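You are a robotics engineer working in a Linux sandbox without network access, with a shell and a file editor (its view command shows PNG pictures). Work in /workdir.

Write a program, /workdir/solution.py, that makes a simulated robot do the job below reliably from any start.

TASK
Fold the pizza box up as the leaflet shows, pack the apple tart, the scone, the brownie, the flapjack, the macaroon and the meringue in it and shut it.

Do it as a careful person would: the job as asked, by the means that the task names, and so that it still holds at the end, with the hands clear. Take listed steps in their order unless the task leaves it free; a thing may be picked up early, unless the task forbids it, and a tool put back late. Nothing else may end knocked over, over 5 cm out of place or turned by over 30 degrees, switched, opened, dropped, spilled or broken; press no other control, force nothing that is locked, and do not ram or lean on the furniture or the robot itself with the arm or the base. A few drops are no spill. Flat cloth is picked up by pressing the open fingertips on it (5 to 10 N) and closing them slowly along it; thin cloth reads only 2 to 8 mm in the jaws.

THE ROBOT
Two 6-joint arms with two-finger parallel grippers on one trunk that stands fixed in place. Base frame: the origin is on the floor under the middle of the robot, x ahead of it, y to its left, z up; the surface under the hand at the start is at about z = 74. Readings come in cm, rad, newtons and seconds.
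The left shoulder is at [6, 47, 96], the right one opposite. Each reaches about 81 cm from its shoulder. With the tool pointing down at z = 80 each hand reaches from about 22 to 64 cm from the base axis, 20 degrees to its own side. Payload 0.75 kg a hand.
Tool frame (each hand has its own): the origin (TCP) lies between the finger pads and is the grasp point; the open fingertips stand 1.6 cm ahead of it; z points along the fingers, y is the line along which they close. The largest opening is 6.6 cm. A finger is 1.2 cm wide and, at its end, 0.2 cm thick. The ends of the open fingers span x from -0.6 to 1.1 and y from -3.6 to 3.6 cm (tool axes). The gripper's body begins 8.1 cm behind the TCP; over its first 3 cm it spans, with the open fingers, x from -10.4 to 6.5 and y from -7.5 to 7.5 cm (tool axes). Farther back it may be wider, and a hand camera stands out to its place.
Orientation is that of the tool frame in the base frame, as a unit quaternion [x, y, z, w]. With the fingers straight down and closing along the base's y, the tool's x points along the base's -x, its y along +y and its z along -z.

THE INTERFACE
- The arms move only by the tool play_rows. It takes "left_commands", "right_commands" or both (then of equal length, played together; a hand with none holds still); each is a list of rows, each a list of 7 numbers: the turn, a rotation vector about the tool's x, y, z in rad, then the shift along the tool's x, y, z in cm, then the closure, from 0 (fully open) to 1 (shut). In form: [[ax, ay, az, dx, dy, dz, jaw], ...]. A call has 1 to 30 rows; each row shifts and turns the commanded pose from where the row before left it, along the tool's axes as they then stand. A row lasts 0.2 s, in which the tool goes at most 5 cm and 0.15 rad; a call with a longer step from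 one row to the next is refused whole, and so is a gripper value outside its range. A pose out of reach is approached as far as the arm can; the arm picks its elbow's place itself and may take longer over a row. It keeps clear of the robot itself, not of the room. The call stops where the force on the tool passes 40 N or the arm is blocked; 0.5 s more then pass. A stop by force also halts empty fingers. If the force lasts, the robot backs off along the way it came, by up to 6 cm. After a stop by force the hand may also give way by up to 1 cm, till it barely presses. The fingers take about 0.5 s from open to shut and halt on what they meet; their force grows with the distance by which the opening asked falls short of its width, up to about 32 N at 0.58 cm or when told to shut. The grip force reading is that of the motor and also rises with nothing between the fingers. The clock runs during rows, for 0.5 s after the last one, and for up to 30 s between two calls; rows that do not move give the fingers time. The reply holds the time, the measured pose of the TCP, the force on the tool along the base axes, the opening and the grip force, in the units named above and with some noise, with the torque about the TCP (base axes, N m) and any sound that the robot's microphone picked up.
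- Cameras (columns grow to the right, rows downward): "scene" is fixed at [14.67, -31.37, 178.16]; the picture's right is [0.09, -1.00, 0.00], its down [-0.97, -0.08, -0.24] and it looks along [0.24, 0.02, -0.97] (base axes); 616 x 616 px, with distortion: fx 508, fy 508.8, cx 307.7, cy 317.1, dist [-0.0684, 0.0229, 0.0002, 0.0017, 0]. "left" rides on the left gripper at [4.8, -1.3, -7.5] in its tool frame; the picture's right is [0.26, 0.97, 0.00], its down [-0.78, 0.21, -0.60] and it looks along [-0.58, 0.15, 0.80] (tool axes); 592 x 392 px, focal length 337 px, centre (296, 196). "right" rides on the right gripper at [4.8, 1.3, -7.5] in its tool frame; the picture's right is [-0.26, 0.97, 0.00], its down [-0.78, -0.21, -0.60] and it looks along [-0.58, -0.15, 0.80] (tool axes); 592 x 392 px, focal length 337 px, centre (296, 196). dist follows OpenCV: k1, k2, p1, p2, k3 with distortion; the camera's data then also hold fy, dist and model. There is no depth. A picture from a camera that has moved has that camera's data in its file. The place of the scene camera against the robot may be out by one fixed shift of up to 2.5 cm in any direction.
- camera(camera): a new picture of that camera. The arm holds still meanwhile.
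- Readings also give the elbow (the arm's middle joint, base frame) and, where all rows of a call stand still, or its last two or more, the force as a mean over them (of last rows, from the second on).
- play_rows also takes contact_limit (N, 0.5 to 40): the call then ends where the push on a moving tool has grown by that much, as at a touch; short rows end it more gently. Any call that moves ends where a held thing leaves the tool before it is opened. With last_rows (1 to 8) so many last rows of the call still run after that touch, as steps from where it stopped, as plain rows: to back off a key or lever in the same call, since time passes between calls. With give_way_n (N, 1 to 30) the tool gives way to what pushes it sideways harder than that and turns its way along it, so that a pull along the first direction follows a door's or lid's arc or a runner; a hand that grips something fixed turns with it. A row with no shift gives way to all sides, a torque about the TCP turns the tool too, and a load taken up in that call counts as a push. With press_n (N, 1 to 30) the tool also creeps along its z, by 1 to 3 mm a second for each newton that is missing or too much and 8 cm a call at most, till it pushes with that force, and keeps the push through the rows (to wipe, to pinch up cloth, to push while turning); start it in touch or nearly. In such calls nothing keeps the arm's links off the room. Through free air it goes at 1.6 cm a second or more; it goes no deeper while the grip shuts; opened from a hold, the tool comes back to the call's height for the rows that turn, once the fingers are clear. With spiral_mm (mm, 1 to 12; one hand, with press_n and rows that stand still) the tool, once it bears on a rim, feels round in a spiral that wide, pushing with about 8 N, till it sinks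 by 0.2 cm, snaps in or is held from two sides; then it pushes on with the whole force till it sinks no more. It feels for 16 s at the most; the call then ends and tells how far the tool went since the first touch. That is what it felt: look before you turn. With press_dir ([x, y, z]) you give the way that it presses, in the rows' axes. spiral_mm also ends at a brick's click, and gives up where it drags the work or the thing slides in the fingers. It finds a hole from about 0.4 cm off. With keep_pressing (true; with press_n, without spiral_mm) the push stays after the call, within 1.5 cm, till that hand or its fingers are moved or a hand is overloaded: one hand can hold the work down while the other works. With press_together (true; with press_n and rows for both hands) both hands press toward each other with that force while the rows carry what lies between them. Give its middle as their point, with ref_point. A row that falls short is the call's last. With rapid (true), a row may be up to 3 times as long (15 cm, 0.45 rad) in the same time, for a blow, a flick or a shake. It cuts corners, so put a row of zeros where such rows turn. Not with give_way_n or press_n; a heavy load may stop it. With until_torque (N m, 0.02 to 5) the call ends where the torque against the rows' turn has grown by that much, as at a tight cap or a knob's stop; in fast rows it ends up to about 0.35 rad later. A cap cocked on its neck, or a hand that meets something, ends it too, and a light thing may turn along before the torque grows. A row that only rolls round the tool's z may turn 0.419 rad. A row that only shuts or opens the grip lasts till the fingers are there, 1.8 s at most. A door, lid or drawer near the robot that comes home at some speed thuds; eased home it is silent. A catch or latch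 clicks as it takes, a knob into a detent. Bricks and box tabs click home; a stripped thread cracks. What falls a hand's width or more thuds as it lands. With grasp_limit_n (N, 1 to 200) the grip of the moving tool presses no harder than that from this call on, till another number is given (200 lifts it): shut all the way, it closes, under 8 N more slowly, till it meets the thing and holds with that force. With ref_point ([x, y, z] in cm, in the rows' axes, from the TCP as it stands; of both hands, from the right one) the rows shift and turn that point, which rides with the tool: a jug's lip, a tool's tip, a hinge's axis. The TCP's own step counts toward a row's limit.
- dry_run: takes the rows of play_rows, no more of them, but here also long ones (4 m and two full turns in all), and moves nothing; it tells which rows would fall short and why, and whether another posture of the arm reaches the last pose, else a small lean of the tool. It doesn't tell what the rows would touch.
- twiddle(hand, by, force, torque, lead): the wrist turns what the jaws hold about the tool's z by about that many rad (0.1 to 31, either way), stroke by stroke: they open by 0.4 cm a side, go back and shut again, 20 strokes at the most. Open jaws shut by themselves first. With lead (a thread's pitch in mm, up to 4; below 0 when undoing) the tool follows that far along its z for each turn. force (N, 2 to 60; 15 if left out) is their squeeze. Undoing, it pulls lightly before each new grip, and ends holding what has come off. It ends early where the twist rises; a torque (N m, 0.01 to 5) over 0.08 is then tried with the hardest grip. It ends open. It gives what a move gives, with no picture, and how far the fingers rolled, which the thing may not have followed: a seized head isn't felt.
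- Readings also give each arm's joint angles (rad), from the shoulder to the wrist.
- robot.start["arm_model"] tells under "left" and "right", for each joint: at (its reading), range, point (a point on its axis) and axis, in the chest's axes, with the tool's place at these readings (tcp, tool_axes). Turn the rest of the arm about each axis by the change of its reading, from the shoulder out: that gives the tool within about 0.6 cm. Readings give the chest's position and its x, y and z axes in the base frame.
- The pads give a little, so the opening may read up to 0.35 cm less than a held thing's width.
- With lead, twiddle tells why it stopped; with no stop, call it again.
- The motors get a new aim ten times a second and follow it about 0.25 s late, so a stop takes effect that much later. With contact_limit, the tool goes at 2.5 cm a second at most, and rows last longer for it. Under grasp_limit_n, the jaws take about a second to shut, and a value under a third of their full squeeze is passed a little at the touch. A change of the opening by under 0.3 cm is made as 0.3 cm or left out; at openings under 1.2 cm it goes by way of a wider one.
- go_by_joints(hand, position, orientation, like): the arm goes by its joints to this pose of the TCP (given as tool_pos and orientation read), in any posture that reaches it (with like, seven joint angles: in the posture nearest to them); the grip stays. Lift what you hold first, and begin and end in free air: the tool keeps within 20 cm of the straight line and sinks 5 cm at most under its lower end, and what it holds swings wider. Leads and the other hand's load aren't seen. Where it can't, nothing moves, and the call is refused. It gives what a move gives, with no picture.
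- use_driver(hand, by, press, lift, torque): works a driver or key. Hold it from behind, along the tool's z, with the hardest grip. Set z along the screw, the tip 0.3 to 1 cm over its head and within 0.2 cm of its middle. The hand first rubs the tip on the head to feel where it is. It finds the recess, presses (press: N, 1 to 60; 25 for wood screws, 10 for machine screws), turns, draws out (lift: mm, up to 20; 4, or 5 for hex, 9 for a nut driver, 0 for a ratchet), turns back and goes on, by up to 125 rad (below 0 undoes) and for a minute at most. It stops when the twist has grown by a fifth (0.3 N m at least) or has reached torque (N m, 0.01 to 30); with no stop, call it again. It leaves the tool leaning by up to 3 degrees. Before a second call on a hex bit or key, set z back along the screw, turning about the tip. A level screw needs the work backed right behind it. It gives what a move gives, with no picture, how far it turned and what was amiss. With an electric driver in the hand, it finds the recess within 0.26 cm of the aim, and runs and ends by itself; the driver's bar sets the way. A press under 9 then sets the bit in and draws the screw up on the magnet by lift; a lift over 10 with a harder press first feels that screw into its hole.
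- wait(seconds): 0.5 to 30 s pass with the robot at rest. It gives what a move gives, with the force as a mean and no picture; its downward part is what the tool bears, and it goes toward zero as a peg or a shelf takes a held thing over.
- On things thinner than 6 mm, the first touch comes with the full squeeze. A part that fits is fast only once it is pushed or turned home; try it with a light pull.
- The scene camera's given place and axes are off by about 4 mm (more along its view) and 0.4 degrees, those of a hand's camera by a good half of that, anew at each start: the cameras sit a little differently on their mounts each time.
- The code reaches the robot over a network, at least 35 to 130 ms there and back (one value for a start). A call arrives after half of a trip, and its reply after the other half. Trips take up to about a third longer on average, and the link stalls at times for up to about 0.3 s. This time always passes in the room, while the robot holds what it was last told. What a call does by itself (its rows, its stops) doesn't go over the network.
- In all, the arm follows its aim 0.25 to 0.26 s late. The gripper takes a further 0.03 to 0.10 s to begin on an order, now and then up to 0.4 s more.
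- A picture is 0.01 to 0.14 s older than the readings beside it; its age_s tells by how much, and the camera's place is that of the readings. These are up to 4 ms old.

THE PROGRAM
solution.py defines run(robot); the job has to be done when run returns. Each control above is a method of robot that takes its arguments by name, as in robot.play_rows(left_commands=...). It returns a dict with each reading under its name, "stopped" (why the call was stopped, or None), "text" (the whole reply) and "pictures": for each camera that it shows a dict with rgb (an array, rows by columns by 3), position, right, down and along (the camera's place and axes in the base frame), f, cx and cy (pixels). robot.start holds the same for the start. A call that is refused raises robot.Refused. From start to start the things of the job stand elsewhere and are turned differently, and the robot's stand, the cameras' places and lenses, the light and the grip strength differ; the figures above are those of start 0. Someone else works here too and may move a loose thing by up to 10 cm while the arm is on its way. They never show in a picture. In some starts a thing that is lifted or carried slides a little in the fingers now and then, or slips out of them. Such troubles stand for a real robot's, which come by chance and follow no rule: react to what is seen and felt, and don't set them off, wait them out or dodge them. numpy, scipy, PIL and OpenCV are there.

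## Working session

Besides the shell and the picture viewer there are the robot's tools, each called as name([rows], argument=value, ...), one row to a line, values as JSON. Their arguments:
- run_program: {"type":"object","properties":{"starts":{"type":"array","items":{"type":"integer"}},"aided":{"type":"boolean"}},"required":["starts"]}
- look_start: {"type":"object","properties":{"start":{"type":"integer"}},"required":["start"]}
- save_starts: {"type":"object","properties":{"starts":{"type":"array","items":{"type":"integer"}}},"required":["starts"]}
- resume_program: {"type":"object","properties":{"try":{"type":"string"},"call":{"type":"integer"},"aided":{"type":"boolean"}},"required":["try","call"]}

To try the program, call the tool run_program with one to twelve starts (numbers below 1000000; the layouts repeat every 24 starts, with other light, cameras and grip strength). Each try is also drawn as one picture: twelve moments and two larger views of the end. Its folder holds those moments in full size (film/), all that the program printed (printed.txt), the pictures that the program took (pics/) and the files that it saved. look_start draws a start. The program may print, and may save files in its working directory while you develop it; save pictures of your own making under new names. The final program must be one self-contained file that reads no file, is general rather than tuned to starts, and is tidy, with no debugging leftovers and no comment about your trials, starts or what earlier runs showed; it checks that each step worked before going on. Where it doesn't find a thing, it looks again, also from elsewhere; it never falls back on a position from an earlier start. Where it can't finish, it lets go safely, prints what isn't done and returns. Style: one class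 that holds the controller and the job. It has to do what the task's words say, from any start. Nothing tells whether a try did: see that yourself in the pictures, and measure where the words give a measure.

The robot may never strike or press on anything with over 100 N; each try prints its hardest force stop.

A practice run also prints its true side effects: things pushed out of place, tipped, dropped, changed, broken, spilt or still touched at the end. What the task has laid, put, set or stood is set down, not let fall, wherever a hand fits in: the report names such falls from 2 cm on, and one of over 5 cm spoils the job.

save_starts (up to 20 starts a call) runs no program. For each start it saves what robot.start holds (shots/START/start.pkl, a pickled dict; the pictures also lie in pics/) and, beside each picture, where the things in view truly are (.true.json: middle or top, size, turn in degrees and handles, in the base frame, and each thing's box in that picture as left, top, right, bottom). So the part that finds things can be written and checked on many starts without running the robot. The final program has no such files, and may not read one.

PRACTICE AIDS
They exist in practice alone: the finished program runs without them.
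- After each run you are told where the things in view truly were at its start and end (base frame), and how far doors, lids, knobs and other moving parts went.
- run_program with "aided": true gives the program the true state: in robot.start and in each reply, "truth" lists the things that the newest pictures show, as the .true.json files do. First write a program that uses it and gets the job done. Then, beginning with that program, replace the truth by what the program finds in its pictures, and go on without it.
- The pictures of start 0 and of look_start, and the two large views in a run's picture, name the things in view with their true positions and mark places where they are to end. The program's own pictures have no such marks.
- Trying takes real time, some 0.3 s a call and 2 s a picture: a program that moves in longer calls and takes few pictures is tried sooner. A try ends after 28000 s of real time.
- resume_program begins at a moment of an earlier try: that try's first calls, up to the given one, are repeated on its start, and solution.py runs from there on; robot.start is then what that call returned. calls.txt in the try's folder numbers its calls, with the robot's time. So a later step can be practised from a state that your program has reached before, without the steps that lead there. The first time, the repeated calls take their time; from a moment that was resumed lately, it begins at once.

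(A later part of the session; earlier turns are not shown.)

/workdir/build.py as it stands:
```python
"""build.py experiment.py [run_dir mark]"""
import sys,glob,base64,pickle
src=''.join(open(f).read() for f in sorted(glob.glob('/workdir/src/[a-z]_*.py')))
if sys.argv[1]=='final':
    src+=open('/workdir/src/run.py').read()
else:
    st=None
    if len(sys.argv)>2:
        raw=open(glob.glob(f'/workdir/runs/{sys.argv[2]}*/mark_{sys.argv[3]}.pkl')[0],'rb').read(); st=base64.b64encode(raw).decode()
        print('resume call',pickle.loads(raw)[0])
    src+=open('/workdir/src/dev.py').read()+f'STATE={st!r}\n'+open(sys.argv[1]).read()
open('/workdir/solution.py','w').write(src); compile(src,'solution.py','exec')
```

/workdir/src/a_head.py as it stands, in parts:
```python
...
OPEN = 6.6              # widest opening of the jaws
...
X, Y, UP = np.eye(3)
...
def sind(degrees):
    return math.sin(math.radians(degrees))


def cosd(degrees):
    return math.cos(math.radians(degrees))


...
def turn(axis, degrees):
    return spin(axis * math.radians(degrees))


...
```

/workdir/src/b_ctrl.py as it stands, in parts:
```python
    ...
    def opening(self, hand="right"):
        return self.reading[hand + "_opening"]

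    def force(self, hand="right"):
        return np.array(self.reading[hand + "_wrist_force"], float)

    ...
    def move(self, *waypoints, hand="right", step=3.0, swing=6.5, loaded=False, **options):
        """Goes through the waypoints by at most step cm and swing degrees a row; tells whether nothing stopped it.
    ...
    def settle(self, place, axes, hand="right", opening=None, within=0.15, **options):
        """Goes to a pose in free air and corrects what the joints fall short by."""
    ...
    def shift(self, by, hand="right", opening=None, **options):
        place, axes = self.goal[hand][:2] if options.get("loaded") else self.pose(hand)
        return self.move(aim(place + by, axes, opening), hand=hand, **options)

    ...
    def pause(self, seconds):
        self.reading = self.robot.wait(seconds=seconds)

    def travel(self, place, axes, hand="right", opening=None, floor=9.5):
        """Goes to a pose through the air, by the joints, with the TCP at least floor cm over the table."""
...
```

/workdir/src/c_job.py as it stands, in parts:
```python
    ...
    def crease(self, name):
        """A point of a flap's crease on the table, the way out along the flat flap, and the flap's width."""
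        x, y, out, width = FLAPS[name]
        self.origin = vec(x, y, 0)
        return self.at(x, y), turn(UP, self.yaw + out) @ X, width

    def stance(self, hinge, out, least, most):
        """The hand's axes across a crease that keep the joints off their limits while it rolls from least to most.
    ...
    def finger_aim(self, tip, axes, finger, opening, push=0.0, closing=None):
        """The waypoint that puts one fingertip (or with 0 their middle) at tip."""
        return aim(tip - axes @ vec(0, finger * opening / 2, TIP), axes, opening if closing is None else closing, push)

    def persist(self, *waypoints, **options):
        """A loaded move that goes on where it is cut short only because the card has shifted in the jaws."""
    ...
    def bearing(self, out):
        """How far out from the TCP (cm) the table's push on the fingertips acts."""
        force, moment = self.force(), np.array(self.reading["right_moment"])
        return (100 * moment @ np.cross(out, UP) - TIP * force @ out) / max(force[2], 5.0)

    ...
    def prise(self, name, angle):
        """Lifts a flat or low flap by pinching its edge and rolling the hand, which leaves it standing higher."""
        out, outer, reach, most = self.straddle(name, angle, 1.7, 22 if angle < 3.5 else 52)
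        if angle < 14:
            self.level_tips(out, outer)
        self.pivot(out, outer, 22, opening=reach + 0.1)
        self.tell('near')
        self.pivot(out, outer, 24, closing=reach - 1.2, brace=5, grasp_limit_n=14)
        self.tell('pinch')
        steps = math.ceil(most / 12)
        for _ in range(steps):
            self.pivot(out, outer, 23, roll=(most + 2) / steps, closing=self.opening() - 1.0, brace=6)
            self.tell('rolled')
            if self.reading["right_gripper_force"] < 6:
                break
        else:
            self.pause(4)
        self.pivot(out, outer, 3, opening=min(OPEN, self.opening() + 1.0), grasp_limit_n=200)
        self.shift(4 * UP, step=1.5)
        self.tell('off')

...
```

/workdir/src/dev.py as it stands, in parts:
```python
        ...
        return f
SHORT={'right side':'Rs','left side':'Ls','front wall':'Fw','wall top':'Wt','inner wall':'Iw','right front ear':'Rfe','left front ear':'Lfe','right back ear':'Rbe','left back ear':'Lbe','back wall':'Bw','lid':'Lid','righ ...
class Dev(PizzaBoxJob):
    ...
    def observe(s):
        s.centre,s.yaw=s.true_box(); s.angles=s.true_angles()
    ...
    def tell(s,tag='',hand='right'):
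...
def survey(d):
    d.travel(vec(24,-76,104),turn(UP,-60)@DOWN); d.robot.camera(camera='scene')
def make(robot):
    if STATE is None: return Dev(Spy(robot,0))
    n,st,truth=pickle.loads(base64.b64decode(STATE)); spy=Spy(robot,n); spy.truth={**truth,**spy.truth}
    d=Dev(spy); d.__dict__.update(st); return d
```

View /workdir/tmp/leaf.png

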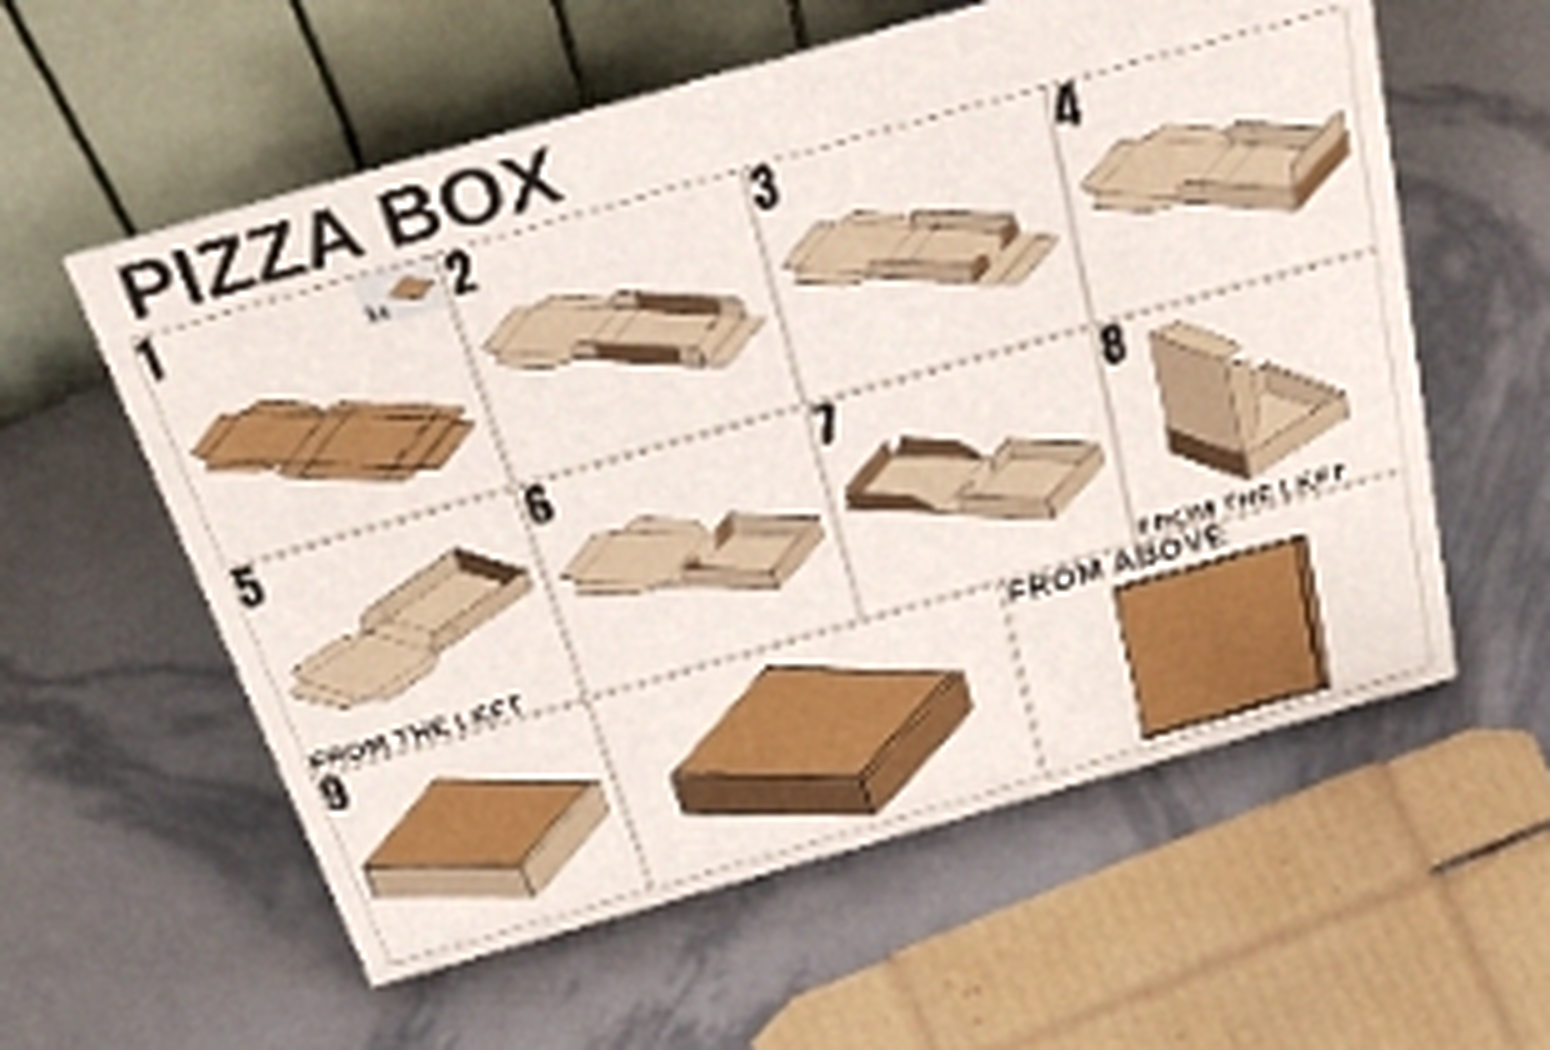

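View /workdir/start0/pics/000_scene.png

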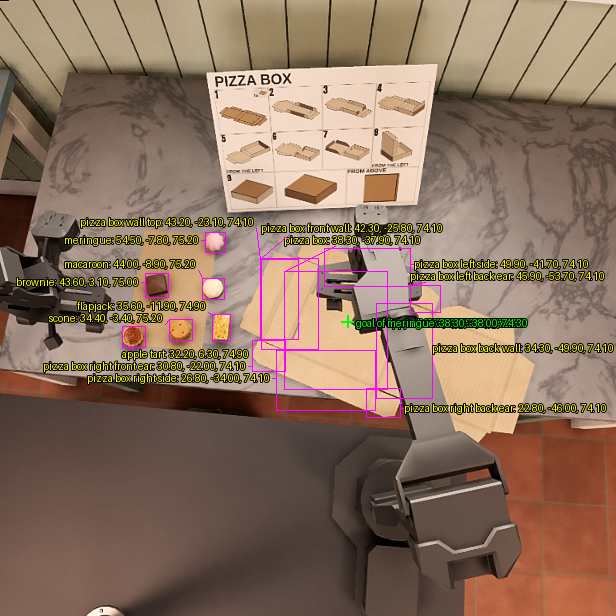

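```bash
cd /workdir; ls runs/021_start9 runs/021_start9/film; cat runs/021_start9/printed.txt | cut -c1-220 | head -150
```

```text
runs/021_start9:
calls.txt
film
film.png
mark_carried.pkl
mark_ear.pkl
mark_sides.pkl
pics
printed.txt
solution.py

runs/021_start9/film:
00_0s.png
01_12s.png
02_28s.png
03_44s.png
04_64s.png
05_89s.png
06_107s.png
07_138s.png
08_163s.png
09_195s.png
10_239s.png
11_280s.png
-- right side 0.0
6 down: op 6.55/0 F [-2  0 14] M [-0.05 -0.35  0.  ] tips [-0.93 -0.09  0.32][ 5.61 -0.06  0.02] box 51.5,-33.4,176.1 
8 pinch: op 5.07/4 F [-5  0  7] M [-0.02  0.06 -0.08] tips [-0.06 -0.13  0.33][ 5.   -0.14  0.07] box 51.8,-33.4,176.4 
9 rolled: op 4.54/0 F [-10   0  17] M [-0.07 -0.16 -0.01] tips [ 0.08 -0.35  0.29][ 4.28 -0.34  2.03] box 52.3,-33.3,176.7 
11 off: op 6.61/0 F [ 4  1 -2] M [ 0.04  0.05 -0.03] tips [-0.06  0.1   5.35][6.55 0.11 5.39] box 52.5,-33.4,176.1 
-- right side 0.9
16 down: op 6.58/0 F [-1  0  8] M [-0.07 -0.1  -0.06] tips [-0.97  0.09  0.36][5.6  0.06 0.05] box 52.5,-33.4,176.1 
18 pinch: op 5.88/12 F [-8 -2 12] M [ 0.04 -0.39 -0.03] tips [-0.9   0.11  0.32][4.97 0.08 0.02] box 52.4,-33.4,176.2 
19 rolled: op 4.54/0 F [-8 -2 11] M [ 0.   -0.15 -0.03] tips [ 0.2  -0.08  0.27][ 4.42 -0.09  1.96] box 53.3,-33.4,176.1 
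21 off: op 6.61/0 F [ 4  1 -2] M [-0.01  0.11 -0.01] tips [ 0.36 -0.06  5.36][ 6.97 -0.01  5.34] box 53.8,-33.5,175.8 
-- right side 0.0
24 down: op 6.61/0 F [-1  0 15] M [-0.01  0.63  0.02] tips [-1.13  0.    0.33][ 5.47 -0.03 -0.01] box 53.8,-33.5,175.8 
26 pinch: op 5.77/12 F [-12  -2  17] M [-0.04 -0.41 -0.1 ] tips [-0.8   0.04  0.33][4.97 0.03 0.02] box 54.1,-33.5,175.7 
27 rolled: op 4.26/0 F [-6  1 11] M [ 0.02 -0.19  0.05] tips [-0.09 -0.12  0.33][ 3.87 -0.07  1.9 ] box 54.6,-33.5,175.2 Rs=6
29 off: op 6.61/0 F [ 4  2 -2] M [ 0.02  0.12 -0.03] tips [-0.72  0.04  5.77][5.89 0.07 5.75] box 54.6,-33.5,175.2 Rs=6
-- right side 6.4
33 down: op 6.61/0 F [-2  0 10] M [-0.03 -0.2   0.05] tips [-1.05  0.14  0.77][5.55 0.18 0.46] box 54.6,-33.5,175.2 Rs=6
35 pinch: op 5.60/10 F [-11  -1  16] M [-0.12 -0.39 -0.09] tips [-0.94  0.15  0.76][4.66 0.19 0.47] box 54.5,-33.5,175.2 Rs=6
36 rolled: op 4.51/13 F [-9  1 16] M [ 0.1  -0.12  0.05] tips [-0.37 -0.28  0.83][ 2.43 -0.18  4.37] box 55.4,-33.6,174.8 Rs=60
37 held: op 4.48/15 F [-9  0 18] M [ 0.03 -0.03  0.05] tips [-0.39 -0.25  0.85][ 2.36 -0.19  4.39] box 55.4,-33.6,174.8 Rs=60
39 off: op 6.61/0 F [ 4  0 -2] M [0.03 0.05 0.07] tips [-0.43  0.08  6.03][6.18 0.18 6.04] box 55.5,-33.7,174.7 Rs=32
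-- right side 31.6
44 down: op 6.08/0 F [ 0 -1 11] M [-0.06 -0.18 -0.03] tips [-0.6   0.17  0.33][5.48 0.2  0.35] box 55.5,-33.7,174.6 Rs=32
  [45] STOP stopped in row 10 (right hand): the held thing left the tool; the commanded pose is now the measured one
46 closed: op 0.50/3 F [-4 -1  1] M [ 0.04 -0.25 -0.08] tips [-0.11  0.13  0.44][0.39 0.12 0.44] box 55.5,-33.4,175.8 Rs=82
47 rolled: op 0.22/32 F [-6  0  2] M [-0.08 -0.51 -0.03] tips [-0.11  0.    0.94][0.1 0.  1. ] box 55.8,-33.2,175.2 z74.5 t2 Rs=101 Ls=2
48 held: op 0.20/32 F [-3  0  2] M [-0.08 -0.31 -0.05] tips [-0.14  0.    0.95][0.05 0.   1.01] box 55.9,-33.2,175.4 z74.5 t2 Rs=103 Ls=2
49 off: op 3.44/0 F [-1  0 -1] M [ 0.03 -0.07  0.03] tips [-0.63  0.13  7.11][2.8  0.08 7.05] box 56.0,-33.4,175.4 Rs=60
-- right side 59.7
51 astride: op 5.04/0 F [-2 -2  1] M [-0.04  0.09 -0.02] tips [-1.    4.13  2.24][3.94 4.13 1.21] box 56.0,-33.4,175.3 Rs=60
52 gripped: op 0.20/32 F [-6 -1  6] M [ 0.18 -0.16 -0.04] tips [0.32 4.07 1.86][0.51 4.07 1.82] box 56.0,-33.2,176.2 Rs=78
53 carried: op 0.20/32 F [ 4  1 -1] M [-0.12 -0.02  0.11] tips [0.24 4.17 1.93][0.43 4.16 1.89] box 42.7,-42.1,183.6 Rs=78
54 off: op 3.98/0 F [ 1  0 -3] M [ 0.01 -0.1   0.  ] tips [-1.18  4.34  7.19][2.7  4.09 6.34] box 42.7,-42.1,183.6 Rs=60
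== mark carried at call 55, t=103.7
-- right side 59.8
57 astride: op 4.98/0 F [-3 -1  1] M [-0.06  0.03 -0.04] tips [-0.83  0.07  2.56][4.05 0.08 1.56] box 42.7,-42.1,183.6 Rs=60
58 gripped: op 0.20/33 F [-10   0  17] M [ 0.16  0.01 -0.11] tips [0.77 0.   2.19][0.97 0.   2.15] box 43.2,-42.0,183.6 Rs=78
59 bent 139.0: op 0.20/32 F [-2  0  3] M [ 0.   -0.38  0.16] tips [-1.39 -0.27  1.32][-1.26 -0.27  1.47] box 43.0,-42.0,184.6 Rs=137
60 held: op 0.20/32 F [-2  0  2] M [-0.01 -0.22  0.11] tips [-1.45 -0.26  1.27][-1.32 -0.26  1.42] box 43.0,-42.0,184.5 Rfe=-5 Rs=138 Rbe=-5
62 off: op 3.00/0 F [-1  0 -3] M [ 0.07 -0.07  0.05] tips [-0.66 -0.07  6.84][ 2.33 -0.11  6.58] box 43.0,-42.1,184.6 Rs=82
-- left side 0.8
66 down: op 6.55/0 F [ 0  0 12] M [ 0.01 -0.24  0.03] tips [ 1.36 -0.01  0.49][-5.18 -0.06  0.14] box 43.0,-42.1,184.6 Rs=82
68 pinch: op 5.54/5 F [18  3 20] M [ 0.06 -0.83  0.05] tips [0.4  0.08 0.3 ][-5.13  0.06  0.1 ] box 42.6,-42.2,185.2 Rs=82
69 rolled: op 4.42/0 F [ 6 -2 18] M [-0.1   0.36  0.16] tips [-0.18  0.47  0.45][-4.31  0.6   2.03] box 40.9,-42.6,186.7 Rs=82
71 off: op 6.61/0 F [-5 -1  1] M [ 0.03 -0.09 -0.03] tips [-1.27  0.01  5.83][-7.88  0.25  5.92] box 40.9,-42.6,186.8 Rs=82
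-- left side 0.2
75 down: op 6.55/0 F [ 0 -1 10] M [ 0.11 -0.23  0.01] tips [ 1.22 -0.    0.59][-5.32 -0.01  0.22] box 40.9,-42.6,186.8 Rs=82
77 pinch: op 5.18/4 F [12  2 22] M [ 0.14 -0.66 -0.02] tips [-0.01  0.1   0.45][-5.18  0.15  0.18] box 40.0,-42.8,188.0 Rs=82
78 rolled: op 4.28/0 F [ 4 -3 21] M [-0.03  0.4   0.12] tips [-0.16  0.58  0.48][-4.15  0.74  2.01] box 39.0,-43.0,188.3 Rs=82
80 off: op 6.61/0 F [-5  1  0] M [-0.01 -0.09 -0.01] tips [-0.76 -0.07  5.33][-7.37  0.11  5.33] box 38.9,-43.0,188.3 Rs=82
-- left side 1.1
85 down: op 6.58/0 F [0 0 8] M [ 0.05 -0.19  0.  ] tips [1.08 0.11 0.54][-5.49  0.07  0.23] box 38.9,-43.0,188.3 Rs=82
87 pinch: op 5.15/2 F [ 4  0 26] M [ 0.17 -0.87 -0.03] tips [-0.05  0.26  0.44][-5.2   0.25  0.19] box 38.2,-43.1,189.3 Rs=82
88 rolled: op 4.76/11 F [ 6 -3 20] M [-0.12  0.62  0.15] tips [-0.18  0.7   0.48][-4.6   0.85  2.24] box 37.2,-43.4,189.6 Rs=82 Ls=25
89 held: op 4.76/12 F [ 7 -2 20] M [-0.08  0.48  0.15] tips [-0.16  0.72  0.48][-4.58  0.86  2.24] box 37.2,-43.4,189.6 Rs=82 Ls=25
91 off: op 6.55/0 F [-4 -1  1] M [ 0.02 -0.04  0.01] tips [-0.68  0.09  5.41][-7.23  0.24  5.4 ] box 37.1,-43.4,189.6 Rs=82 Ls=9
-- left side 8.8
94 down: op 6.55/0 F [ 1  0 11] M [ 0.06 -0.23  0.  ] tips [ 1.36 -0.    0.6 ][-5.18 -0.03  0.25] box 37.1,-43.4,189.6 Rs=82 Ls=9
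96 pinch: op 5.46/6 F [16  1 20] M [ 0.11 -0.65  0.01] tips [0.36 0.06 0.39][-5.1   0.09  0.2 ] box 36.7,-43.5,190.2 Rs=81 Ls=9
97 rolled: op 4.56/13 F [-3 -5 30] M [-0.25  0.49  0.18] tips [0.36 0.74 0.28][-2.53  0.88  3.8 ] box 35.2,-43.9,190.9 Rs=81 Ls=63
98 held: op 4.54/16 F [ 0 -5 32] M [-0.22  0.3  -0.05] tips [0.35 0.71 0.3 ][-2.52  0.88  3.82] box 35.2,-43.9,190.9 Rs=81 Ls=63
100 off: op 6.58/0 F [-4  0  0] M [ 0.05 -0.03 -0.05] tips [-0.72  0.14  5.8 ][-7.3   0.25  5.88] box 35.5,-43.6,190.7 Rs=81 Ls=32
-- left side 32.5
103 down: op 6.05/0 F [2 0 6] M [-0.04  0.25  0.05] tips [1.01 0.04 0.39][-5.04  0.05  0.36] box 35.5,-43.6,190.7 Rs=81 Ls=32
  [104] STOP stopped in row 10 (right hand): the held thing left the tool; the commanded pose is now the measured one
105 closed: op 0.45/2 F [4 0 4] M [ 0.    0.   -0.06] tips [-0.04  0.1   0.42][-0.49  0.12  0.42] box 35.2,-43.9,192.6 Rs=81 Ls=82
106 rolled: op 0.22/32 F [2 0 0] M [-0.25  0.48  0.13] tips [0.06 0.45 0.79][-0.14  0.46  0.86] box 35.5,-43.7,193.3 z74.3 t1 Rs=81 Ls=101
107 held: op 0.20/32 F [3 0 0] M [-0.16  0.27  0.08] tips [0.08 0.45 0.91][-0.11  0.46  0.97] box 35.5,-43.7,193.3 z74.4 t1 Rs=81 Ls=104
108 off: op 3.56/0 F [ 0  0 -1] M [ 0.02 -0.09 -0.03] tips [0.06 0.39 7.08][-3.5   0.5   7.14] box 35.1,-43.8,192.6 Rs=81 Ls=60
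-- left side 60.0
110 astride: op 5.04/0 F [1 0 1] M [0.01 0.1  0.  ] tips [ 0.56 -0.09  2.69][-4.38 -0.07  1.69] box 35.1,-43.8,192.6 Rs=81 Ls=60
111 gripped: op 0.20/32 F [ 4  0 -2] M [-0.14  0.13 -0.01] tips [-0.49 -0.16  2.  ][-0.68 -0.16  1.96] box 35.4,-43.9,193.3 Rs=81 Ls=77
112 bent 139.0: op 0.22/32 F [ 2 -1  5] M [-0.02  0.32  0.36] tips [1.83 0.82 1.14][1.68 0.83 1.31] box 35.6,-43.4,196.6 Rs=81 Ls=137 Lfe=-2 Lbe=-2
113 held: op 0.20/32 F [ 1 -1  3] M [-0.2   0.17  0.11] tips [1.86 0.8  1.11][1.73 0.8  1.26] box 35.5,-43.4,196.6 Rs=81 Ls=138 Lfe=-6 Lbe=-6
115 off: op 2.97/0 F [ 0  1 -2] M [ 0.05 -0.07  0.  ] tips [0.9  0.26 6.98][-2.06  0.34  6.75] box 35.2,-43.7,193.9 Rs=81 Ls=82
== mark sides at call 116, t=244.9
   finger -1 -0.8230874712416365 0.38528538902255605
  [119] !! right hand out of reach, approached as far as the arm can: row 1 (row 1: the arm would meet the robot's body; short by 1.3 cm and 0.0 rad)
119 astride: op 2.97/0 F [0 0 2] M [-0.08  0.11 -0.05] tips [-0.72 -3.25  6.48][ 2.22 -3.23  6.02] box 35.2,-43.7,193.9 Rs=81 Ls=82
120 gripped: op 0.00/25 F [1 1 1] M [-0.01 -0.03  0.01] tips [ 0.79 -3.25  6.21][ 0.79 -3.25  6.21] box 35.2,-43.7,193.9 Rs=81 Ls=82
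121 ear 37: op 0.00/25 F [-2 -2  1] M [ 0.   -0.01 -0.01] tips [-1.25 -2.63  2.45][-1.25 -2.63  2.45] box 35.2,-43.7,193.9 Rs=69 Ls=82
122 ear 73: op 0.00/24 F [ 0 -1  0] M [-0.05  0.08 -0.04] tips [-2.67 -1.04  2.71][-2.67 -1.04  2.71] box 35.2,-43.7,193.9 Rs=69 Ls=82
123 ear 110: op 0.00/26 F [ 2  1 -2] M [-0.01  0.01 -0.04] tips [-2.69  1.02  2.78][-2.69  1.02  2.78] box 35.2,-43.7,193.9 Rs=69 Ls=82
124 ear 140: op 0.00/25 F [ 2  1 -3] M [-0.05 -0.04  0.05] tips [-1.73  2.36  2.7 ][-1.73  2.36  2.7 ] box 35.2,-43.7,193.9 Rs=69 Ls=82
126 back: op 0.00/25 F [-2 -1  1] M [0.02 0.06 0.03] tips [-2.67 -0.21  2.65][-2.67 -0.21  2.65] box 35.2,-43.7,193.9 Rs=69 Ls=82
127 off: op 2.49/0 F [ 0  0 -2] M [ 0.03 -0.05  0.06] tips [-2.13  0.93  7.01][-1.94 -1.55  6.99] box 35.2,-43.7,193.9 Rs=69 Ls=82
== mark ear at call 128, t=280.3
```

```bash
cd /workdir; cat > tmp/e.py <<'EOF'
def prise2(d,name,press=28,limit=17,total=52,share=0.22,brace=5,tag=''):
    hinge,out,width=d.crease(name); axis=np.cross(out,UP)
    axes,outer,heel,most=d.stance(hinge,out,-8,total)
    if most<total-1: print('   skip',name,most); return None
    wide=min(OPEN,width+1.8); edge=hinge+out*width+UP*heel
    def on_outer(roll,dx,dz,push): return d.finger_aim(edge+out*dx+UP*dz,turn(axis,roll)@axes,outer,wide,push)
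    above=on_outer(-7,0.8,1.0,0)
    d.travel(above[0]+UP,above[1],opening=wide); d.settle(*above[:2])
    d.move(on_outer(-7,0.8,0.3,0),on_outer(-7,0.8,0,5),on_outer(-7,-0.1,0,5),on_outer(-7,-0.1,0,press*0.6),step=0.5)
    d.tell(' down')
    told=press*0.6; roll=-7
    for k in range(12):
        f=d.force()[2]; b=d.bearing(out)/wide
        if b<-share and f>press-5: break
        told+=np.clip(0.8*(press-f),-3,10)
        if b>=-share: roll+=1.2 if b>0.3 else 0.7
        d.persist(on_outer(roll,-0.1,0,told))
        d.tell(f' lev {roll:.1f} told {told:.0f} b {d.bearing(out)/wide:.2f}')
    anchor=edge-out*0.1-turn(axis,roll)@out*wide
    def on_inner(r,o,push,closing=None): return d.finger_aim(anchor,turn(axis,r)@axes,-outer,o,-UP*push-out*brace,closing)
    d.persist(on_inner(roll,wide-0.2,told,width-0.5),grasp_limit_n=limit)
    d.tell(' pinch')
    o0=d.opening(); inset=o0-width; ok=False
    if inset>0:
        def span(r): return inset*cosd(r-roll)+math.sqrt(width**2-(inset*sind(r-roll))**2)
        for part in (np.arange(roll+1,12,2),np.linspace(15,total,8)):
            d.persist(*(on_inner(r,span(r),told,width-0.5) for r in part))
            d.tell(' rolled'); last=part[-1]
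            if d.reading['right_gripper_force']<6 or d.opening()<width-0.2: break
        else:
            ok=True; d.pause(3); d.tell(' held')
    else: last=roll
    o=d.opening()
    d.move(on_inner(last,o,2,min(OPEN,o+1.0)),loaded=True,grasp_limit_n=200)
    d.shift(4*UP,step=1.5)
    d.observe()
    print(f'RESULT {tag} {name}: ok={ok} press {press} limit {limit} level {roll:.1f} inset {inset:.2f} rest {d.angles.get(name)}')
    return ok
def run(robot):
    d=make(robot); survey(d); d.observe()
    for name in ('right side','inner wall','left side','right lid wing','lid flap','left lid wing'):
        for k,(p,l) in enumerate([(28,17),(30,21),(28,13)]):
            d.observe()
            h=d.crease(name)[0]
            if h[0]<29: print('   near',name); break
            try: r=prise2(d,name,p,l,tag=f'try{k}')
            except Unfinished as e: print('   unreachable',name); break
            if r is not False: break
EOF
python3 build.py tmp/e.py
```

```text
(no output)
```

run_program(starts=[9,4,16], aided=true)

```text
start 9: the program ran to its end; ended at 265 s after 166 calls; force stops 29, the hardest at 53 N; side effects: none; picture: runs/023_start9/film.png
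truly, at the start (base frame, cm): pizza box middle [51.5, -33.4, 74.1], turned 176.0 degrees; apple tart middle [40.4, 6.2, 74.9], turned -104.0 degrees; pizza box inside top [51.5, -33.5, 74.3], turned 176.0 degrees; scone middle [38.5, -1.5, 75.2], turned -29.0 degrees; brownie middle [49.2, 6.7, 75.0], turned -88.0 degrees; flapjack middle [49.5, 0.7, 74.9], turned -17.0 degrees; macaroon middle [58.0, 3.3, 75.2], turned -73.0 degrees; meringue middle [53.5, -8.6, 75.2], turned -98.0 degrees; folded green t-shirt middle [45.6, 86.1, 77.0], turned -89.0 degrees; folded blue t-shirt middle [46.1, 86.6, 75.0], turned -91.0 degrees; pizza box right front ear middle [40.2, -19.8, 74.1], turned to -0.0 degrees (shut 90.0, open 0.0); pizza box right side middle [39.4, -32.6, 74.1], turned to 0.0 degrees (shut 90.0, open 0.0); pizza box wall top middle [52.6, -17.9, 74.1], turned to -0.0 degrees (shut 90.0, open 0.0); pizza box inner wall middle [52.7, -15.1, 74.1], turned to 0.0 degrees (shut 90.0, open 0.0); pizza box front wall middle [52.4, -20.7, 74.1], turned to -0.0 degrees (shut 90.0, open 0.0); pizza box right back ear middle [38.6, -45.2, 74.1], turned to 0.0 degrees (shut 90.0, open 0.0)
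truly, at the end (base frame, cm): pizza box middle [57.1, -30.2, 74.2], turned -179.0 degrees; apple tart middle [40.4, 6.2, 74.9], turned -104.0 degrees; pizza box inside top [57.1, -30.4, 74.3], turned -179.0 degrees; scone middle [38.5, -1.5, 75.2], turned -29.0 degrees; brownie middle [49.2, 6.7, 75.0], turned -88.0 degrees; flapjack middle [49.5, 0.7, 74.9], turned -17.0 degrees; macaroon middle [58.0, 3.3, 75.2], turned -73.0 degrees; meringue middle [53.4, -7.8, 75.2], turned -101.0 degrees; pizza box lid flap middle [57.7, -66.6, 75.0], turned to 25.2 degrees (shut 90.0, open 0.0); pizza box lid middle [57.5, -55.1, 74.1], turned to 0.1 degrees (shut 90.0, open 0.0); pizza box right lid wing middle [47.0, -55.5, 75.6], turned to 47.3 degrees (shut 90.0, open 0.0); pizza box left lid wing middle [68.7, -55.2, 74.2], turned to 0.1 degrees (shut 90.0, open 0.0); pizza box back wall middle [57.3, -42.9, 74.2], turned to -0.1 degrees (shut 90.0, open 0.0); pizza box right back ear middle [45.3, -43.0, 74.9], turned to -0.0 degrees (shut 90.0, open 0.0); pizza box left back ear middle [69.5, -42.7, 74.2], turned to 0.2 degrees (shut 90.0, open 0.0); folded green t-shirt middle [45.6, 86.1, 77.0], turned -89.0 degrees
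truly, parts that move: pizza box right front ear turns from 90 (shut) to 0 (open) degrees: -0 at the start, -0.5 to -0 on the way, -0.5 at the end; pizza box right side turns from 90 (shut) to 0 (open) degrees: 0 at the start, 0 to 32.4 on the way, 16.4 at the end; pizza box wall top turns from 90 (shut) to 0 (open) degrees: -0 at the start, -0 to 6.8 on the way, 1.4 at the end; pizza box inner wall turns from 90 (shut) to 0 (open) degrees: 0 at the start, 0 to 17.7 on the way, 16.8 at the end; pizza box front wall turns from 90 (shut) to 0 (open) degrees: -0 at the start, -0.5 to 2.4 on the way, 0.4 at the end; pizza box right back ear turns from 90 (shut) to 0 (open) degrees: 0 at the start, -0.3 to 0.8 on the way, -0 at the end; pizza box right lid wing turns from 90 (shut) to 0 (open) degrees: 0 at the start, 0 to 95.8 on the way, 47.3 at the end; pizza box lid flap turns from 90 (shut) to 0 (open) degrees: 0 at the start, 0 to 56.6 on the way, 25.2 at the end
5 -0.07 -0.21] tips [-0.59  4.47  0.24][-0.76 -1.23  0.57] box 57.6,-35.6,177.0 Rw=47 Fl=24
149  lev -3.2 told 45 b -0.29: op 5.71/0 F [16 -9 31] M [ 0.38 -0.2  -0.18] tips [-0.55  4.46  0.21][-0.74 -1.23  0.54] box 57.6,-35.6,177.0 Rw=47 Fl=24
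  [150] STOP stopped in row 1 (right hand): the force on the tool passed its limit at 43 N (the readings are from after the stop); the commanded pose is now the me
150  pinch: op 5.15/2 F [-2  1  4] M [0.19 0.01 0.02] tips [-0.56  3.89  0.28][-0.71 -1.25  0.61] box 57.6,-35.6,177.0 Rw=47 Fl=24
  [151] STOP stopped in row 7 (right hand): the force on the tool passed its limit at 42 N (the readings are from after the stop); the commanded pose is now the me
151  rolled: op 3.56/2 F [-2  1  2] M [ 0.06 -0.01  0.05] tips [-0.5   2.97  0.46][-0.62 -0.59  0.64] box 57.6,-35.5,177.0 Rw=47 Fl=44
RESULT try1 lid flap: ok=False press 30 limit 21 level -3.2 inset 1.15 rest 25.2
158  down: op 5.85/2 F [10 -6 15] M [-0.53  0.01  0.23] tips [0.18 4.69 0.12][ 0.21 -1.12  0.78] box 57.3,-32.7,179.0 Rw=47 Fl=25
159  lev -5.8 told 27 b 0.48: op 5.85/1 F [11 -6 28] M [-0.88  0.16  0.19] tips [0.15 4.67 0.04][ 0.29 -1.16  0.52] box 57.3,-32.7,179.0 Rw=47 Fl=25
160  lev -4.6 told 27 b 0.47: op 5.88/2 F [13 -7 16] M [-0.54 -0.05  0.33] tips [0.27 4.59 0.1 ][ 0.46 -1.28  0.48] box 57.3,-32.7,179.0 Rw=47 Fl=25
  [161] STOP stopped in row 2 (right hand): the force on the tool passed its limit at 41 N (the readings are from after the stop); the commanded pose is now the me
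161  lev -3.4 told 37 b -0.57: op 5.82/0 F [-1  0  5] M [0.17 0.1  0.06] tips [0.57 4.56 0.09][ 0.47 -1.25  0.45] box 57.3,-32.7,179.0 Rw=47 Fl=25
162  lev -3.4 told 47 b -0.47: op 5.74/0 F [17 -9 34] M [ 0.78  0.09 -0.14] tips [0.76 4.43 0.03][ 0.58 -1.29  0.38] box 57.3,-32.7,179.0 Rw=47 Fl=25
  [163] STOP stopped in row 1 (right hand): the force on the tool passed its limit at 46 N (the readings are from after the stop); the commanded pose is now the me
163  pinch: op 5.29/0 F [-4  2 10] M [0.24 0.16 0.02] tips [0.81 3.91 0.09][ 0.61 -1.37  0.46] box 57.3,-32.7,179.0 Rw=47 Fl=25
  [164] STOP stopped in row 7 (right hand): the force on the tool passed its limit at 44 N (the readings are from after the stop); the commanded pose is now the me
164  rolled: op 3.98/3 F [-4  2  4] M [0.11 0.04 0.  ] tips [0.73 3.27 0.26][ 0.61 -0.7   0.44] box 57.3,-32.6,179.0 Rw=47 Fl=35
RESULT try2 lid flap: ok=False press 28 limit 13 level -3.4 inset 1.29 rest 25.2
   skip left lid wing -8

start 4: the program ran to its end; ended at 212 s after 135 calls; force stops 26, the hardest at 59 N; side effects: bake box lid is still touched; picture: runs/023_start4/film.png
truly, at the start (base frame, cm): pizza box middle [44.1, -36.4, 74.1], turned -171.0 degrees; apple tart middle [49.2, -2.2, 74.9], turned -101.0 degrees; pizza box inside top [44.2, -36.6, 74.3], turned -171.0 degrees; scone middle [34.9, -7.3, 75.2], turned -42.0 degrees; brownie middle [47.3, 7.9, 75.0], turned -105.0 degrees; flapjack middle [48.0, -9.4, 74.9], turned -4.0 degrees; macaroon middle [56.3, 8.9, 75.2], turned -53.0 degrees; meringue middle [56.4, -3.6, 75.2], turned -103.0 degrees; pizza box right front ear middle [30.2, -25.7, 74.1], turned to -0.0 degrees (shut 90.0, open 0.0); pizza box wall top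 middle [41.8, -21.1, 74.1], turned to -0.0 degrees (shut 90.0, open 0.0); pizza box front wall middle [42.2, -23.9, 74.1], turned to -0.0 degrees (shut 90.0, open 0.0); pizza box inner wall middle [41.3, -18.3, 74.1], turned to 0.0 degrees (shut 90.0, open 0.0); pizza box right side middle [32.1, -38.3, 74.1], turned to 0.0 degrees (shut 90.0, open 0.0); pizza box left front ear middle [54.2, -22.0, 74.1], turned to -0.0 degrees (shut 90.0, open 0.0); pizza box left side middle [56.2, -34.6, 74.1], turned to 0.0 degrees (shut 90.0, open 0.0); pizza box right back ear middle [34.1, -50.8, 74.1], turned to 0.0 degrees (shut 90.0, open 0.0)
truly, at the end (base frame, cm): pizza box middle [53.6, -32.7, 76.1], turned -165.0 degrees; apple tart middle [49.2, -2.2, 74.9], turned -101.0 degrees; pizza box inside top [53.7, -32.9, 76.2], turned -165.0 degrees; scone middle [34.9, -7.3, 75.2], turned -42.0 degrees; brownie middle [47.3, 7.9, 75.0], turned -105.0 degrees; flapjack middle [48.0, -9.4, 74.9], turned -4.0 degrees; macaroon middle [56.3, 8.9, 75.2], turned -53.0 degrees; meringue middle [56.4, -3.6, 75.2], turned -103.0 degrees; pizza box lid flap middle [63.4, -67.4, 80.1], turned to 27.1 degrees (shut 90.0, open 0.0); pizza box lid middle [60.2, -56.6, 77.8], turned to 2.8 degrees (shut 90.0, open 0.0); pizza box right lid wing middle [50.5, -59.3, 80.7], turned to 51.6 degrees (shut 90.0, open 0.0); pizza box left lid wing middle [71.0, -54.0, 76.4], turned to -0.7 degrees (shut 90.0, open 0.0); pizza box back wall middle [56.9, -44.9, 76.4], turned to 3.5 degrees (shut 90.0, open 0.0); pizza box right back ear middle [45.3, -48.0, 77.9], turned to 0.4 degrees (shut 90.0, open 0.0); pizza box left back ear middle [68.5, -41.8, 74.6], turned to -2.2 degrees (shut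 90.0, open 0.0); pizza box right side middle [42.0, -35.8, 77.7], turned to 0.1 degrees (shut 90.0, open 0.0)
truly, parts that move: pizza box right front ear turns from 90 (shut) to 0 (open) degrees: -0 at the start, -0 to 0.8 on the way, -0 at the end; pizza box wall top turns from 90 (shut) to 0 (open) degrees: -0 at the start, -0 to 7.7 on the way, 1 at the end; pizza box front wall turns from 90 (shut) to 0 (open) degrees: -0 at the start, -2.2 to 0.6 on the way, -0 at the end; pizza box inner wall turns from 90 (shut) to 0 (open) degrees: 0 at the start, 0 to 61.5 on the way, 28.5 at the end; pizza box right side turns from 90 (shut) to 0 (open) degrees: 0 at the start, 0 to 13.9 on the way, 0.1 at the end; pizza box left front ear turns from 90 (shut) to 0 (open) degrees: -0 at the start, -0 to 1.3 on the way, 0.9 at the end; pizza box left side turns from 90 (shut) to 0 (open) degrees: 0 at the start, 0 to 0 on the way, 0 at the end; pizza box right back ear turns from 90 (shut) to 0 (open) degrees: 0 at the start, 0 to 1.2 on the way, 0.4 at the end
2   0.66 -0.03] tips [-0.9  -0.16  0.51][ 4.96 -0.11  0.09] box 52.3,-36.2,191.8 Rw=22
115  lev -4.6 told 25 b 0.42: op 5.83/0 F [-5  0 27] M [-0.27  0.7  -0.02] tips [-0.88 -0.2   0.38][ 4.94 -0.09  0.11] box 52.3,-36.2,191.8 Rw=22
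116  lev -3.4 told 25 b -0.26: op 5.83/0 F [-6  0 26] M [-0.05 -0.31  0.39] tips [-0.9 -0.2  0.3][ 4.92 -0.12  0.12] box 52.3,-36.2,191.8 Rw=22
117  pinch: op 5.04/8 F [-10  -1  25] M [-0.14  0.26 -0.02] tips [-0.74 -0.29  0.3 ][ 4.29 -0.28  0.1 ] box 52.3,-36.3,192.0 Rw=22
118  rolled: op 4.18/11 F [-12   1  24] M [ 0.03 -0.41  0.01] tips [-0.63 -0.28  0.38][ 3.46 -0.41  1.25] box 52.3,-36.3,192.1 Rw=41
119  rolled: op 3.24/0 F [-14   2  22] M [-0.09  0.    0.02] tips [-1.01 -0.57  0.53][ 0.95 -0.57  3.11] box 52.3,-36.3,192.1 Rw=98
RESULT try2 right lid wing: ok=False press 28 limit 13 level -3.4 inset 1.04 rest 51.7
124  down: op 5.87/2 F [ 8 -4 20] M [-0.69 -0.22  0.07] tips [0.41 4.39 0.27][ 0.51 -1.45  0.86] box 53.4,-35.8,193.6 Rw=52
125  lev -5.8 told 23 b 0.43: op 5.87/2 F [11 -7 26] M [-0.76 -0.23  0.07] tips [0.41 4.41 0.26][ 0.56 -1.44  0.73] box 53.4,-35.8,193.6 Rw=52
126  lev -4.6 told 25 b 0.07: op 5.83/1 F [13 -8 17] M [-0.21 -0.16  0.26] tips [0.58 4.29 0.29][ 0.66 -1.53  0.65] box 53.4,-35.7,193.7 Rw=52
  [127] STOP stopped in row 2 (right hand): the force on the tool passed its limit at 40 N (the readings are from after the stop); the commanded pose is now the me
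127  lev -3.9 told 34 b -0.45: op 5.83/1 F [-3  1  5] M [ 0.16  0.01 -0.01] tips [0.61 4.3  0.28][ 0.67 -1.52  0.62] box 53.4,-35.7,193.7 Rw=52
128  lev -3.9 told 44 b -0.17: op 5.80/0 F [15 -8 34] M [ 0.19 -0.15  0.2 ] tips [0.67 4.21 0.24][ 0.66 -1.58  0.57] box 53.4,-35.7,193.7 Rw=52
129  lev -3.2 told 41 b -0.32: op 5.76/0 F [15 -9 24] M [ 0.27 -0.04  0.12] tips [0.74 4.18 0.25][ 0.68 -1.57  0.58] box 53.4,-35.7,193.7 Rw=52
130  pinch: op 5.36/14 F [ 15 -13  27] M [0.3  0.02 0.12] tips [0.92 3.81 0.26][ 0.81 -1.54  0.58] box 53.4,-35.6,193.7 Rw=52
131  rolled: op 5.26/16 F [ 16 -11  25] M [0.62 0.05 0.01] tips [0.92 3.57 1.54][ 0.81 -1.59  0.56] box 53.5,-35.4,193.1 Rw=52 Fl=19
132  rolled: op 3.82/16 F [ 11 -10  29] M [-0.12 -0.07  0.16] tips [0.85 2.24 3.8 ][ 0.98 -0.11  0.8 ] box 53.4,-34.9,192.3 Rw=52 Fl=54
133  held: op 3.82/16 F [ 10 -11  33] M [-0.2  -0.13  0.14] tips [0.89 2.19 3.8 ][ 1.01 -0.14  0.78] box 53.4,-34.9,192.3 Rw=52 Fl=54
RESULT try0 lid flap: ok=True press 28 limit 17 level -3.2 inset 1.36 rest 27.1
   skip left lid wing -8

start 16: the program ran to its end; ended at 118 s after 75 calls; force stops 2, the hardest at 41 N; side effects: none; picture: runs/023_start16/film.png
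truly, at the start (base frame, cm): pizza box middle [51.8, -34.3, 74.1], turned 176.0 degrees; apple tart middle [33.5, -2.8, 74.9], turned -94.0 degrees; pizza box inside top [51.8, -34.4, 74.3], turned 176.0 degrees; scone middle [39.8, -0.9, 75.2], turned -86.0 degrees; brownie middle [48.9, 5.7, 75.0], turned -76.0 degrees; flapjack middle [48.2, -2.0, 74.9], turned -3.0 degrees; macaroon middle [59.1, 7.7, 75.2], turned -111.0 degrees; meringue middle [54.9, -8.5, 75.2], turned -60.0 degrees; pizza box right front ear middle [40.7, -20.6, 74.1], turned to -0.0 degrees (shut 90.0, open 0.0); pizza box right side middle [39.7, -33.4, 74.1], turned to 0.0 degrees (shut 90.0, open 0.0); pizza box wall top middle [53.0, -18.8, 74.1], turned to -0.0 degrees (shut 90.0, open 0.0); pizza box inner wall middle [53.2, -16.0, 74.1], turned to 0.0 degrees (shut 90.0, open 0.0); pizza box front wall middle [52.8, -21.6, 74.1], turned to -0.0 degrees (shut 90.0, open 0.0); pizza box right back ear middle [38.8, -45.9, 74.1], turned to 0.0 degrees (shut 90.0, open 0.0)
truly, at the end (base frame, cm): pizza box middle [57.9, -45.3, 74.2], turned -179.0 degrees; apple tart middle [33.5, -2.8, 74.9], turned -94.0 degrees; pizza box inside top [57.9, -45.5, 74.3], turned -179.0 degrees; scone middle [39.8, -0.9, 75.2], turned -86.0 degrees; brownie middle [48.9, 5.7, 75.0], turned -76.0 degrees; flapjack middle [48.2, -2.0, 74.9], turned -3.0 degrees; macaroon middle [59.1, 7.7, 75.2], turned -111.0 degrees; meringue middle [54.9, -8.5, 75.2], turned -60.0 degrees; pizza box lid middle [58.4, -70.1, 74.1], turned to 0.0 degrees (shut 90.0, open 0.0); pizza box lid flap middle [58.7, -81.8, 74.2], turned to 0.1 degrees (shut 90.0, open 0.0); pizza box right lid wing middle [47.3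, -70.7, 74.2], turned to 0.6 degrees (shut 90.0, open 0.0); pizza box left lid wing middle [69.6, -70.2, 74.2], turned to 0.2 degrees (shut 90.0, open 0.0); pizza box back wall middle [58.2, -58.0, 74.2], turned to -0.0 degrees (shut 90.0, open 0.0); pizza box right back ear middle [46.0, -58.2, 74.2], turned to 0.8 degrees (shut 90.0, open 0.0); pizza box left back ear middle [70.3, -57.7, 74.2], turned to 0.5 degrees (shut 90.0, open 0.0); pizza box right side middle [45.7, -45.6, 74.2], turned to 0.3 degrees (shut 90.0, open 0.0)
truly, parts that move: pizza box right front ear turns from 90 (shut) to 0 (open) degrees: -0 at the start, -0 to -0 on the way, 0 at the end; pizza box right side turns from 90 (shut) to 0 (open) degrees: 0 at the start, 0 to 0.5 on the way, 0.3 at the end; pizza box wall top turns from 90 (shut) to 0 (open) degrees: -0 at the start, -0 to 7.9 on the way, 0.5 at the end; pizza box inner wall turns from 90 (shut) to 0 (open) degrees: 0 at the start, 0 to 8.2 on the way, -0 at the end; pizza box front wall turns from 90 (shut) to 0 (open) degrees: -0 at the start, -0.1 to 0.1 on the way, -0 at the end; pizza box right back ear turns from 90 (shut) to 0 (open) degrees: 0 at the start, 0 to 0.8 on the way, 0.8 at the end; pizza box right lid wing turns from 90 (shut) to 0 (open) degrees: 0 at the start, 0 to 0.6 on the way, 0.6 at the end; pizza box lid flap turns from 90 (shut) to 0 (open) degrees: 0 at the start, 0 to 0.4 on the way, 0.1 at the end
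.3 
RESULT try1 inner wall: ok=False press 30 limit 21 level -5.8 inset -0.17 rest 0.9
55  down: op 6.60/0 F [ 8  5 19] M [ 0.72  0.02 -0.17] tips [0.31 0.43 0.8 ][ 0.22 -6.14  0.14] box 56.5,-37.6,179.9 
56  lev -5.8 told 24 b -0.27: op 6.57/0 F [ 7  7 29] M [-0.39  0.13 -0.36] tips [0.3  0.42 0.74][ 0.28 -6.12  0.14] box 56.5,-37.6,179.9 
57  pinch: op 6.14/9 F [ 5 10 28] M [ 0.39  0.09 -0.15] tips [0.35 0.37 0.72][ 0.38 -5.74  0.14] box 56.5,-37.6,179.9 
58  rolled: op 5.48/9 F [ 6  9 17] M [-0.32 -0.02  0.13] tips [0.62 0.1  0.42][ 0.76 -5.29  1.39] box 56.2,-38.1,180.3 Wt=8 Iw=8
59  rolled: op 4.75/0 F [ 0  6 22] M [0.02 0.01 0.18] tips [ 0.96 -0.27  0.43][ 0.94 -3.23  4.15] box 56.1,-38.1,180.3 
RESULT try2 inner wall: ok=False press 28 limit 13 level -5.8 inset 0.59 rest -0.0
   skip left side -8
   skip right lid wing 48.0
64  down: op 5.81/1 F [ 7 -6 20] M [-0.51  0.06  0.07] tips [ 2.54 -0.27  0.49][ 2.36 -6.04  1.06] box 57.9,-45.6,181.2 
65  lev -5.8 told 23 b 0.45: op 5.81/0 F [ 9 -6 27] M [-0.79  0.08  0.04] tips [ 2.52 -0.25  0.47][ 2.37 -6.04  0.92] box 57.9,-45.6,181.2 
66  lev -4.6 told 24 b 0.42: op 5.84/2 F [10 -8 18] M [-0.56  0.02  0.28] tips [ 2.58 -0.34  0.47][ 2.49 -6.17  0.8 ] box 57.8,-45.5,181.2 
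  [67] STOP stopped in row 2 (right hand): the force on the tool passed its limit at 41 N (the readings are from after the stop); the commanded pose is now the me
67  lev -3.4 told 32 b 0.70: op 5.78/0 F [-2  1  6] M [-0.2   0.07 -0.09] tips [ 2.56 -0.33  0.48][ 2.47 -6.1   0.71] box 57.8,-45.5,181.2 
68  lev -2.2 told 42 b 0.54: op 5.87/2 F [12 -9 36] M [-1.27 -0.13  0.16] tips [ 2.52 -0.32  0.46][ 2.57 -6.19  0.45] box 57.8,-45.5,181.2 
69  lev -1.0 told 39 b 0.46: op 5.91/3 F [ 14 -10  24] M [-0.78 -0.08  0.35] tips [ 2.64 -0.34  0.48][ 2.69 -6.25  0.37] box 57.8,-45.5,181.3 
70  lev 0.2 told 43 b -0.09: op 5.81/1 F [ 13 -10  30] M [-0.01 -0.14  0.38] tips [ 2.64 -0.41  0.49][ 2.59 -6.22  0.32] box 57.8,-45.5,181.0 
71  lev 0.9 told 41 b -0.17: op 5.78/0 F [11 -8 29] M [ 0.15 -0.15  0.28] tips [ 2.72 -0.42  0.49][ 2.59 -6.2   0.32] box 57.8,-45.5,181.0 
72  lev 1.6 told 40 b -0.38: op 5.74/0 F [10 -9 28] M [ 0.48 -0.01  0.11] tips [ 2.89 -0.45  0.49][ 2.58 -6.18  0.3 ] box 57.8,-45.5,181.0 
73  pinch: op 3.80/8 F [ 5 -9 34] M [-0.14  0.05 -0.02] tips [ 3.   -1.86  0.43][ 2.79 -5.65  0.31] box 57.8,-45.4,181.2 
RESULT try0 lid flap: ok=False press 28 limit 17 level 1.6 inset -0.20 rest 0.1
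   skip lid flap -8
   skip left lid wing -8
```

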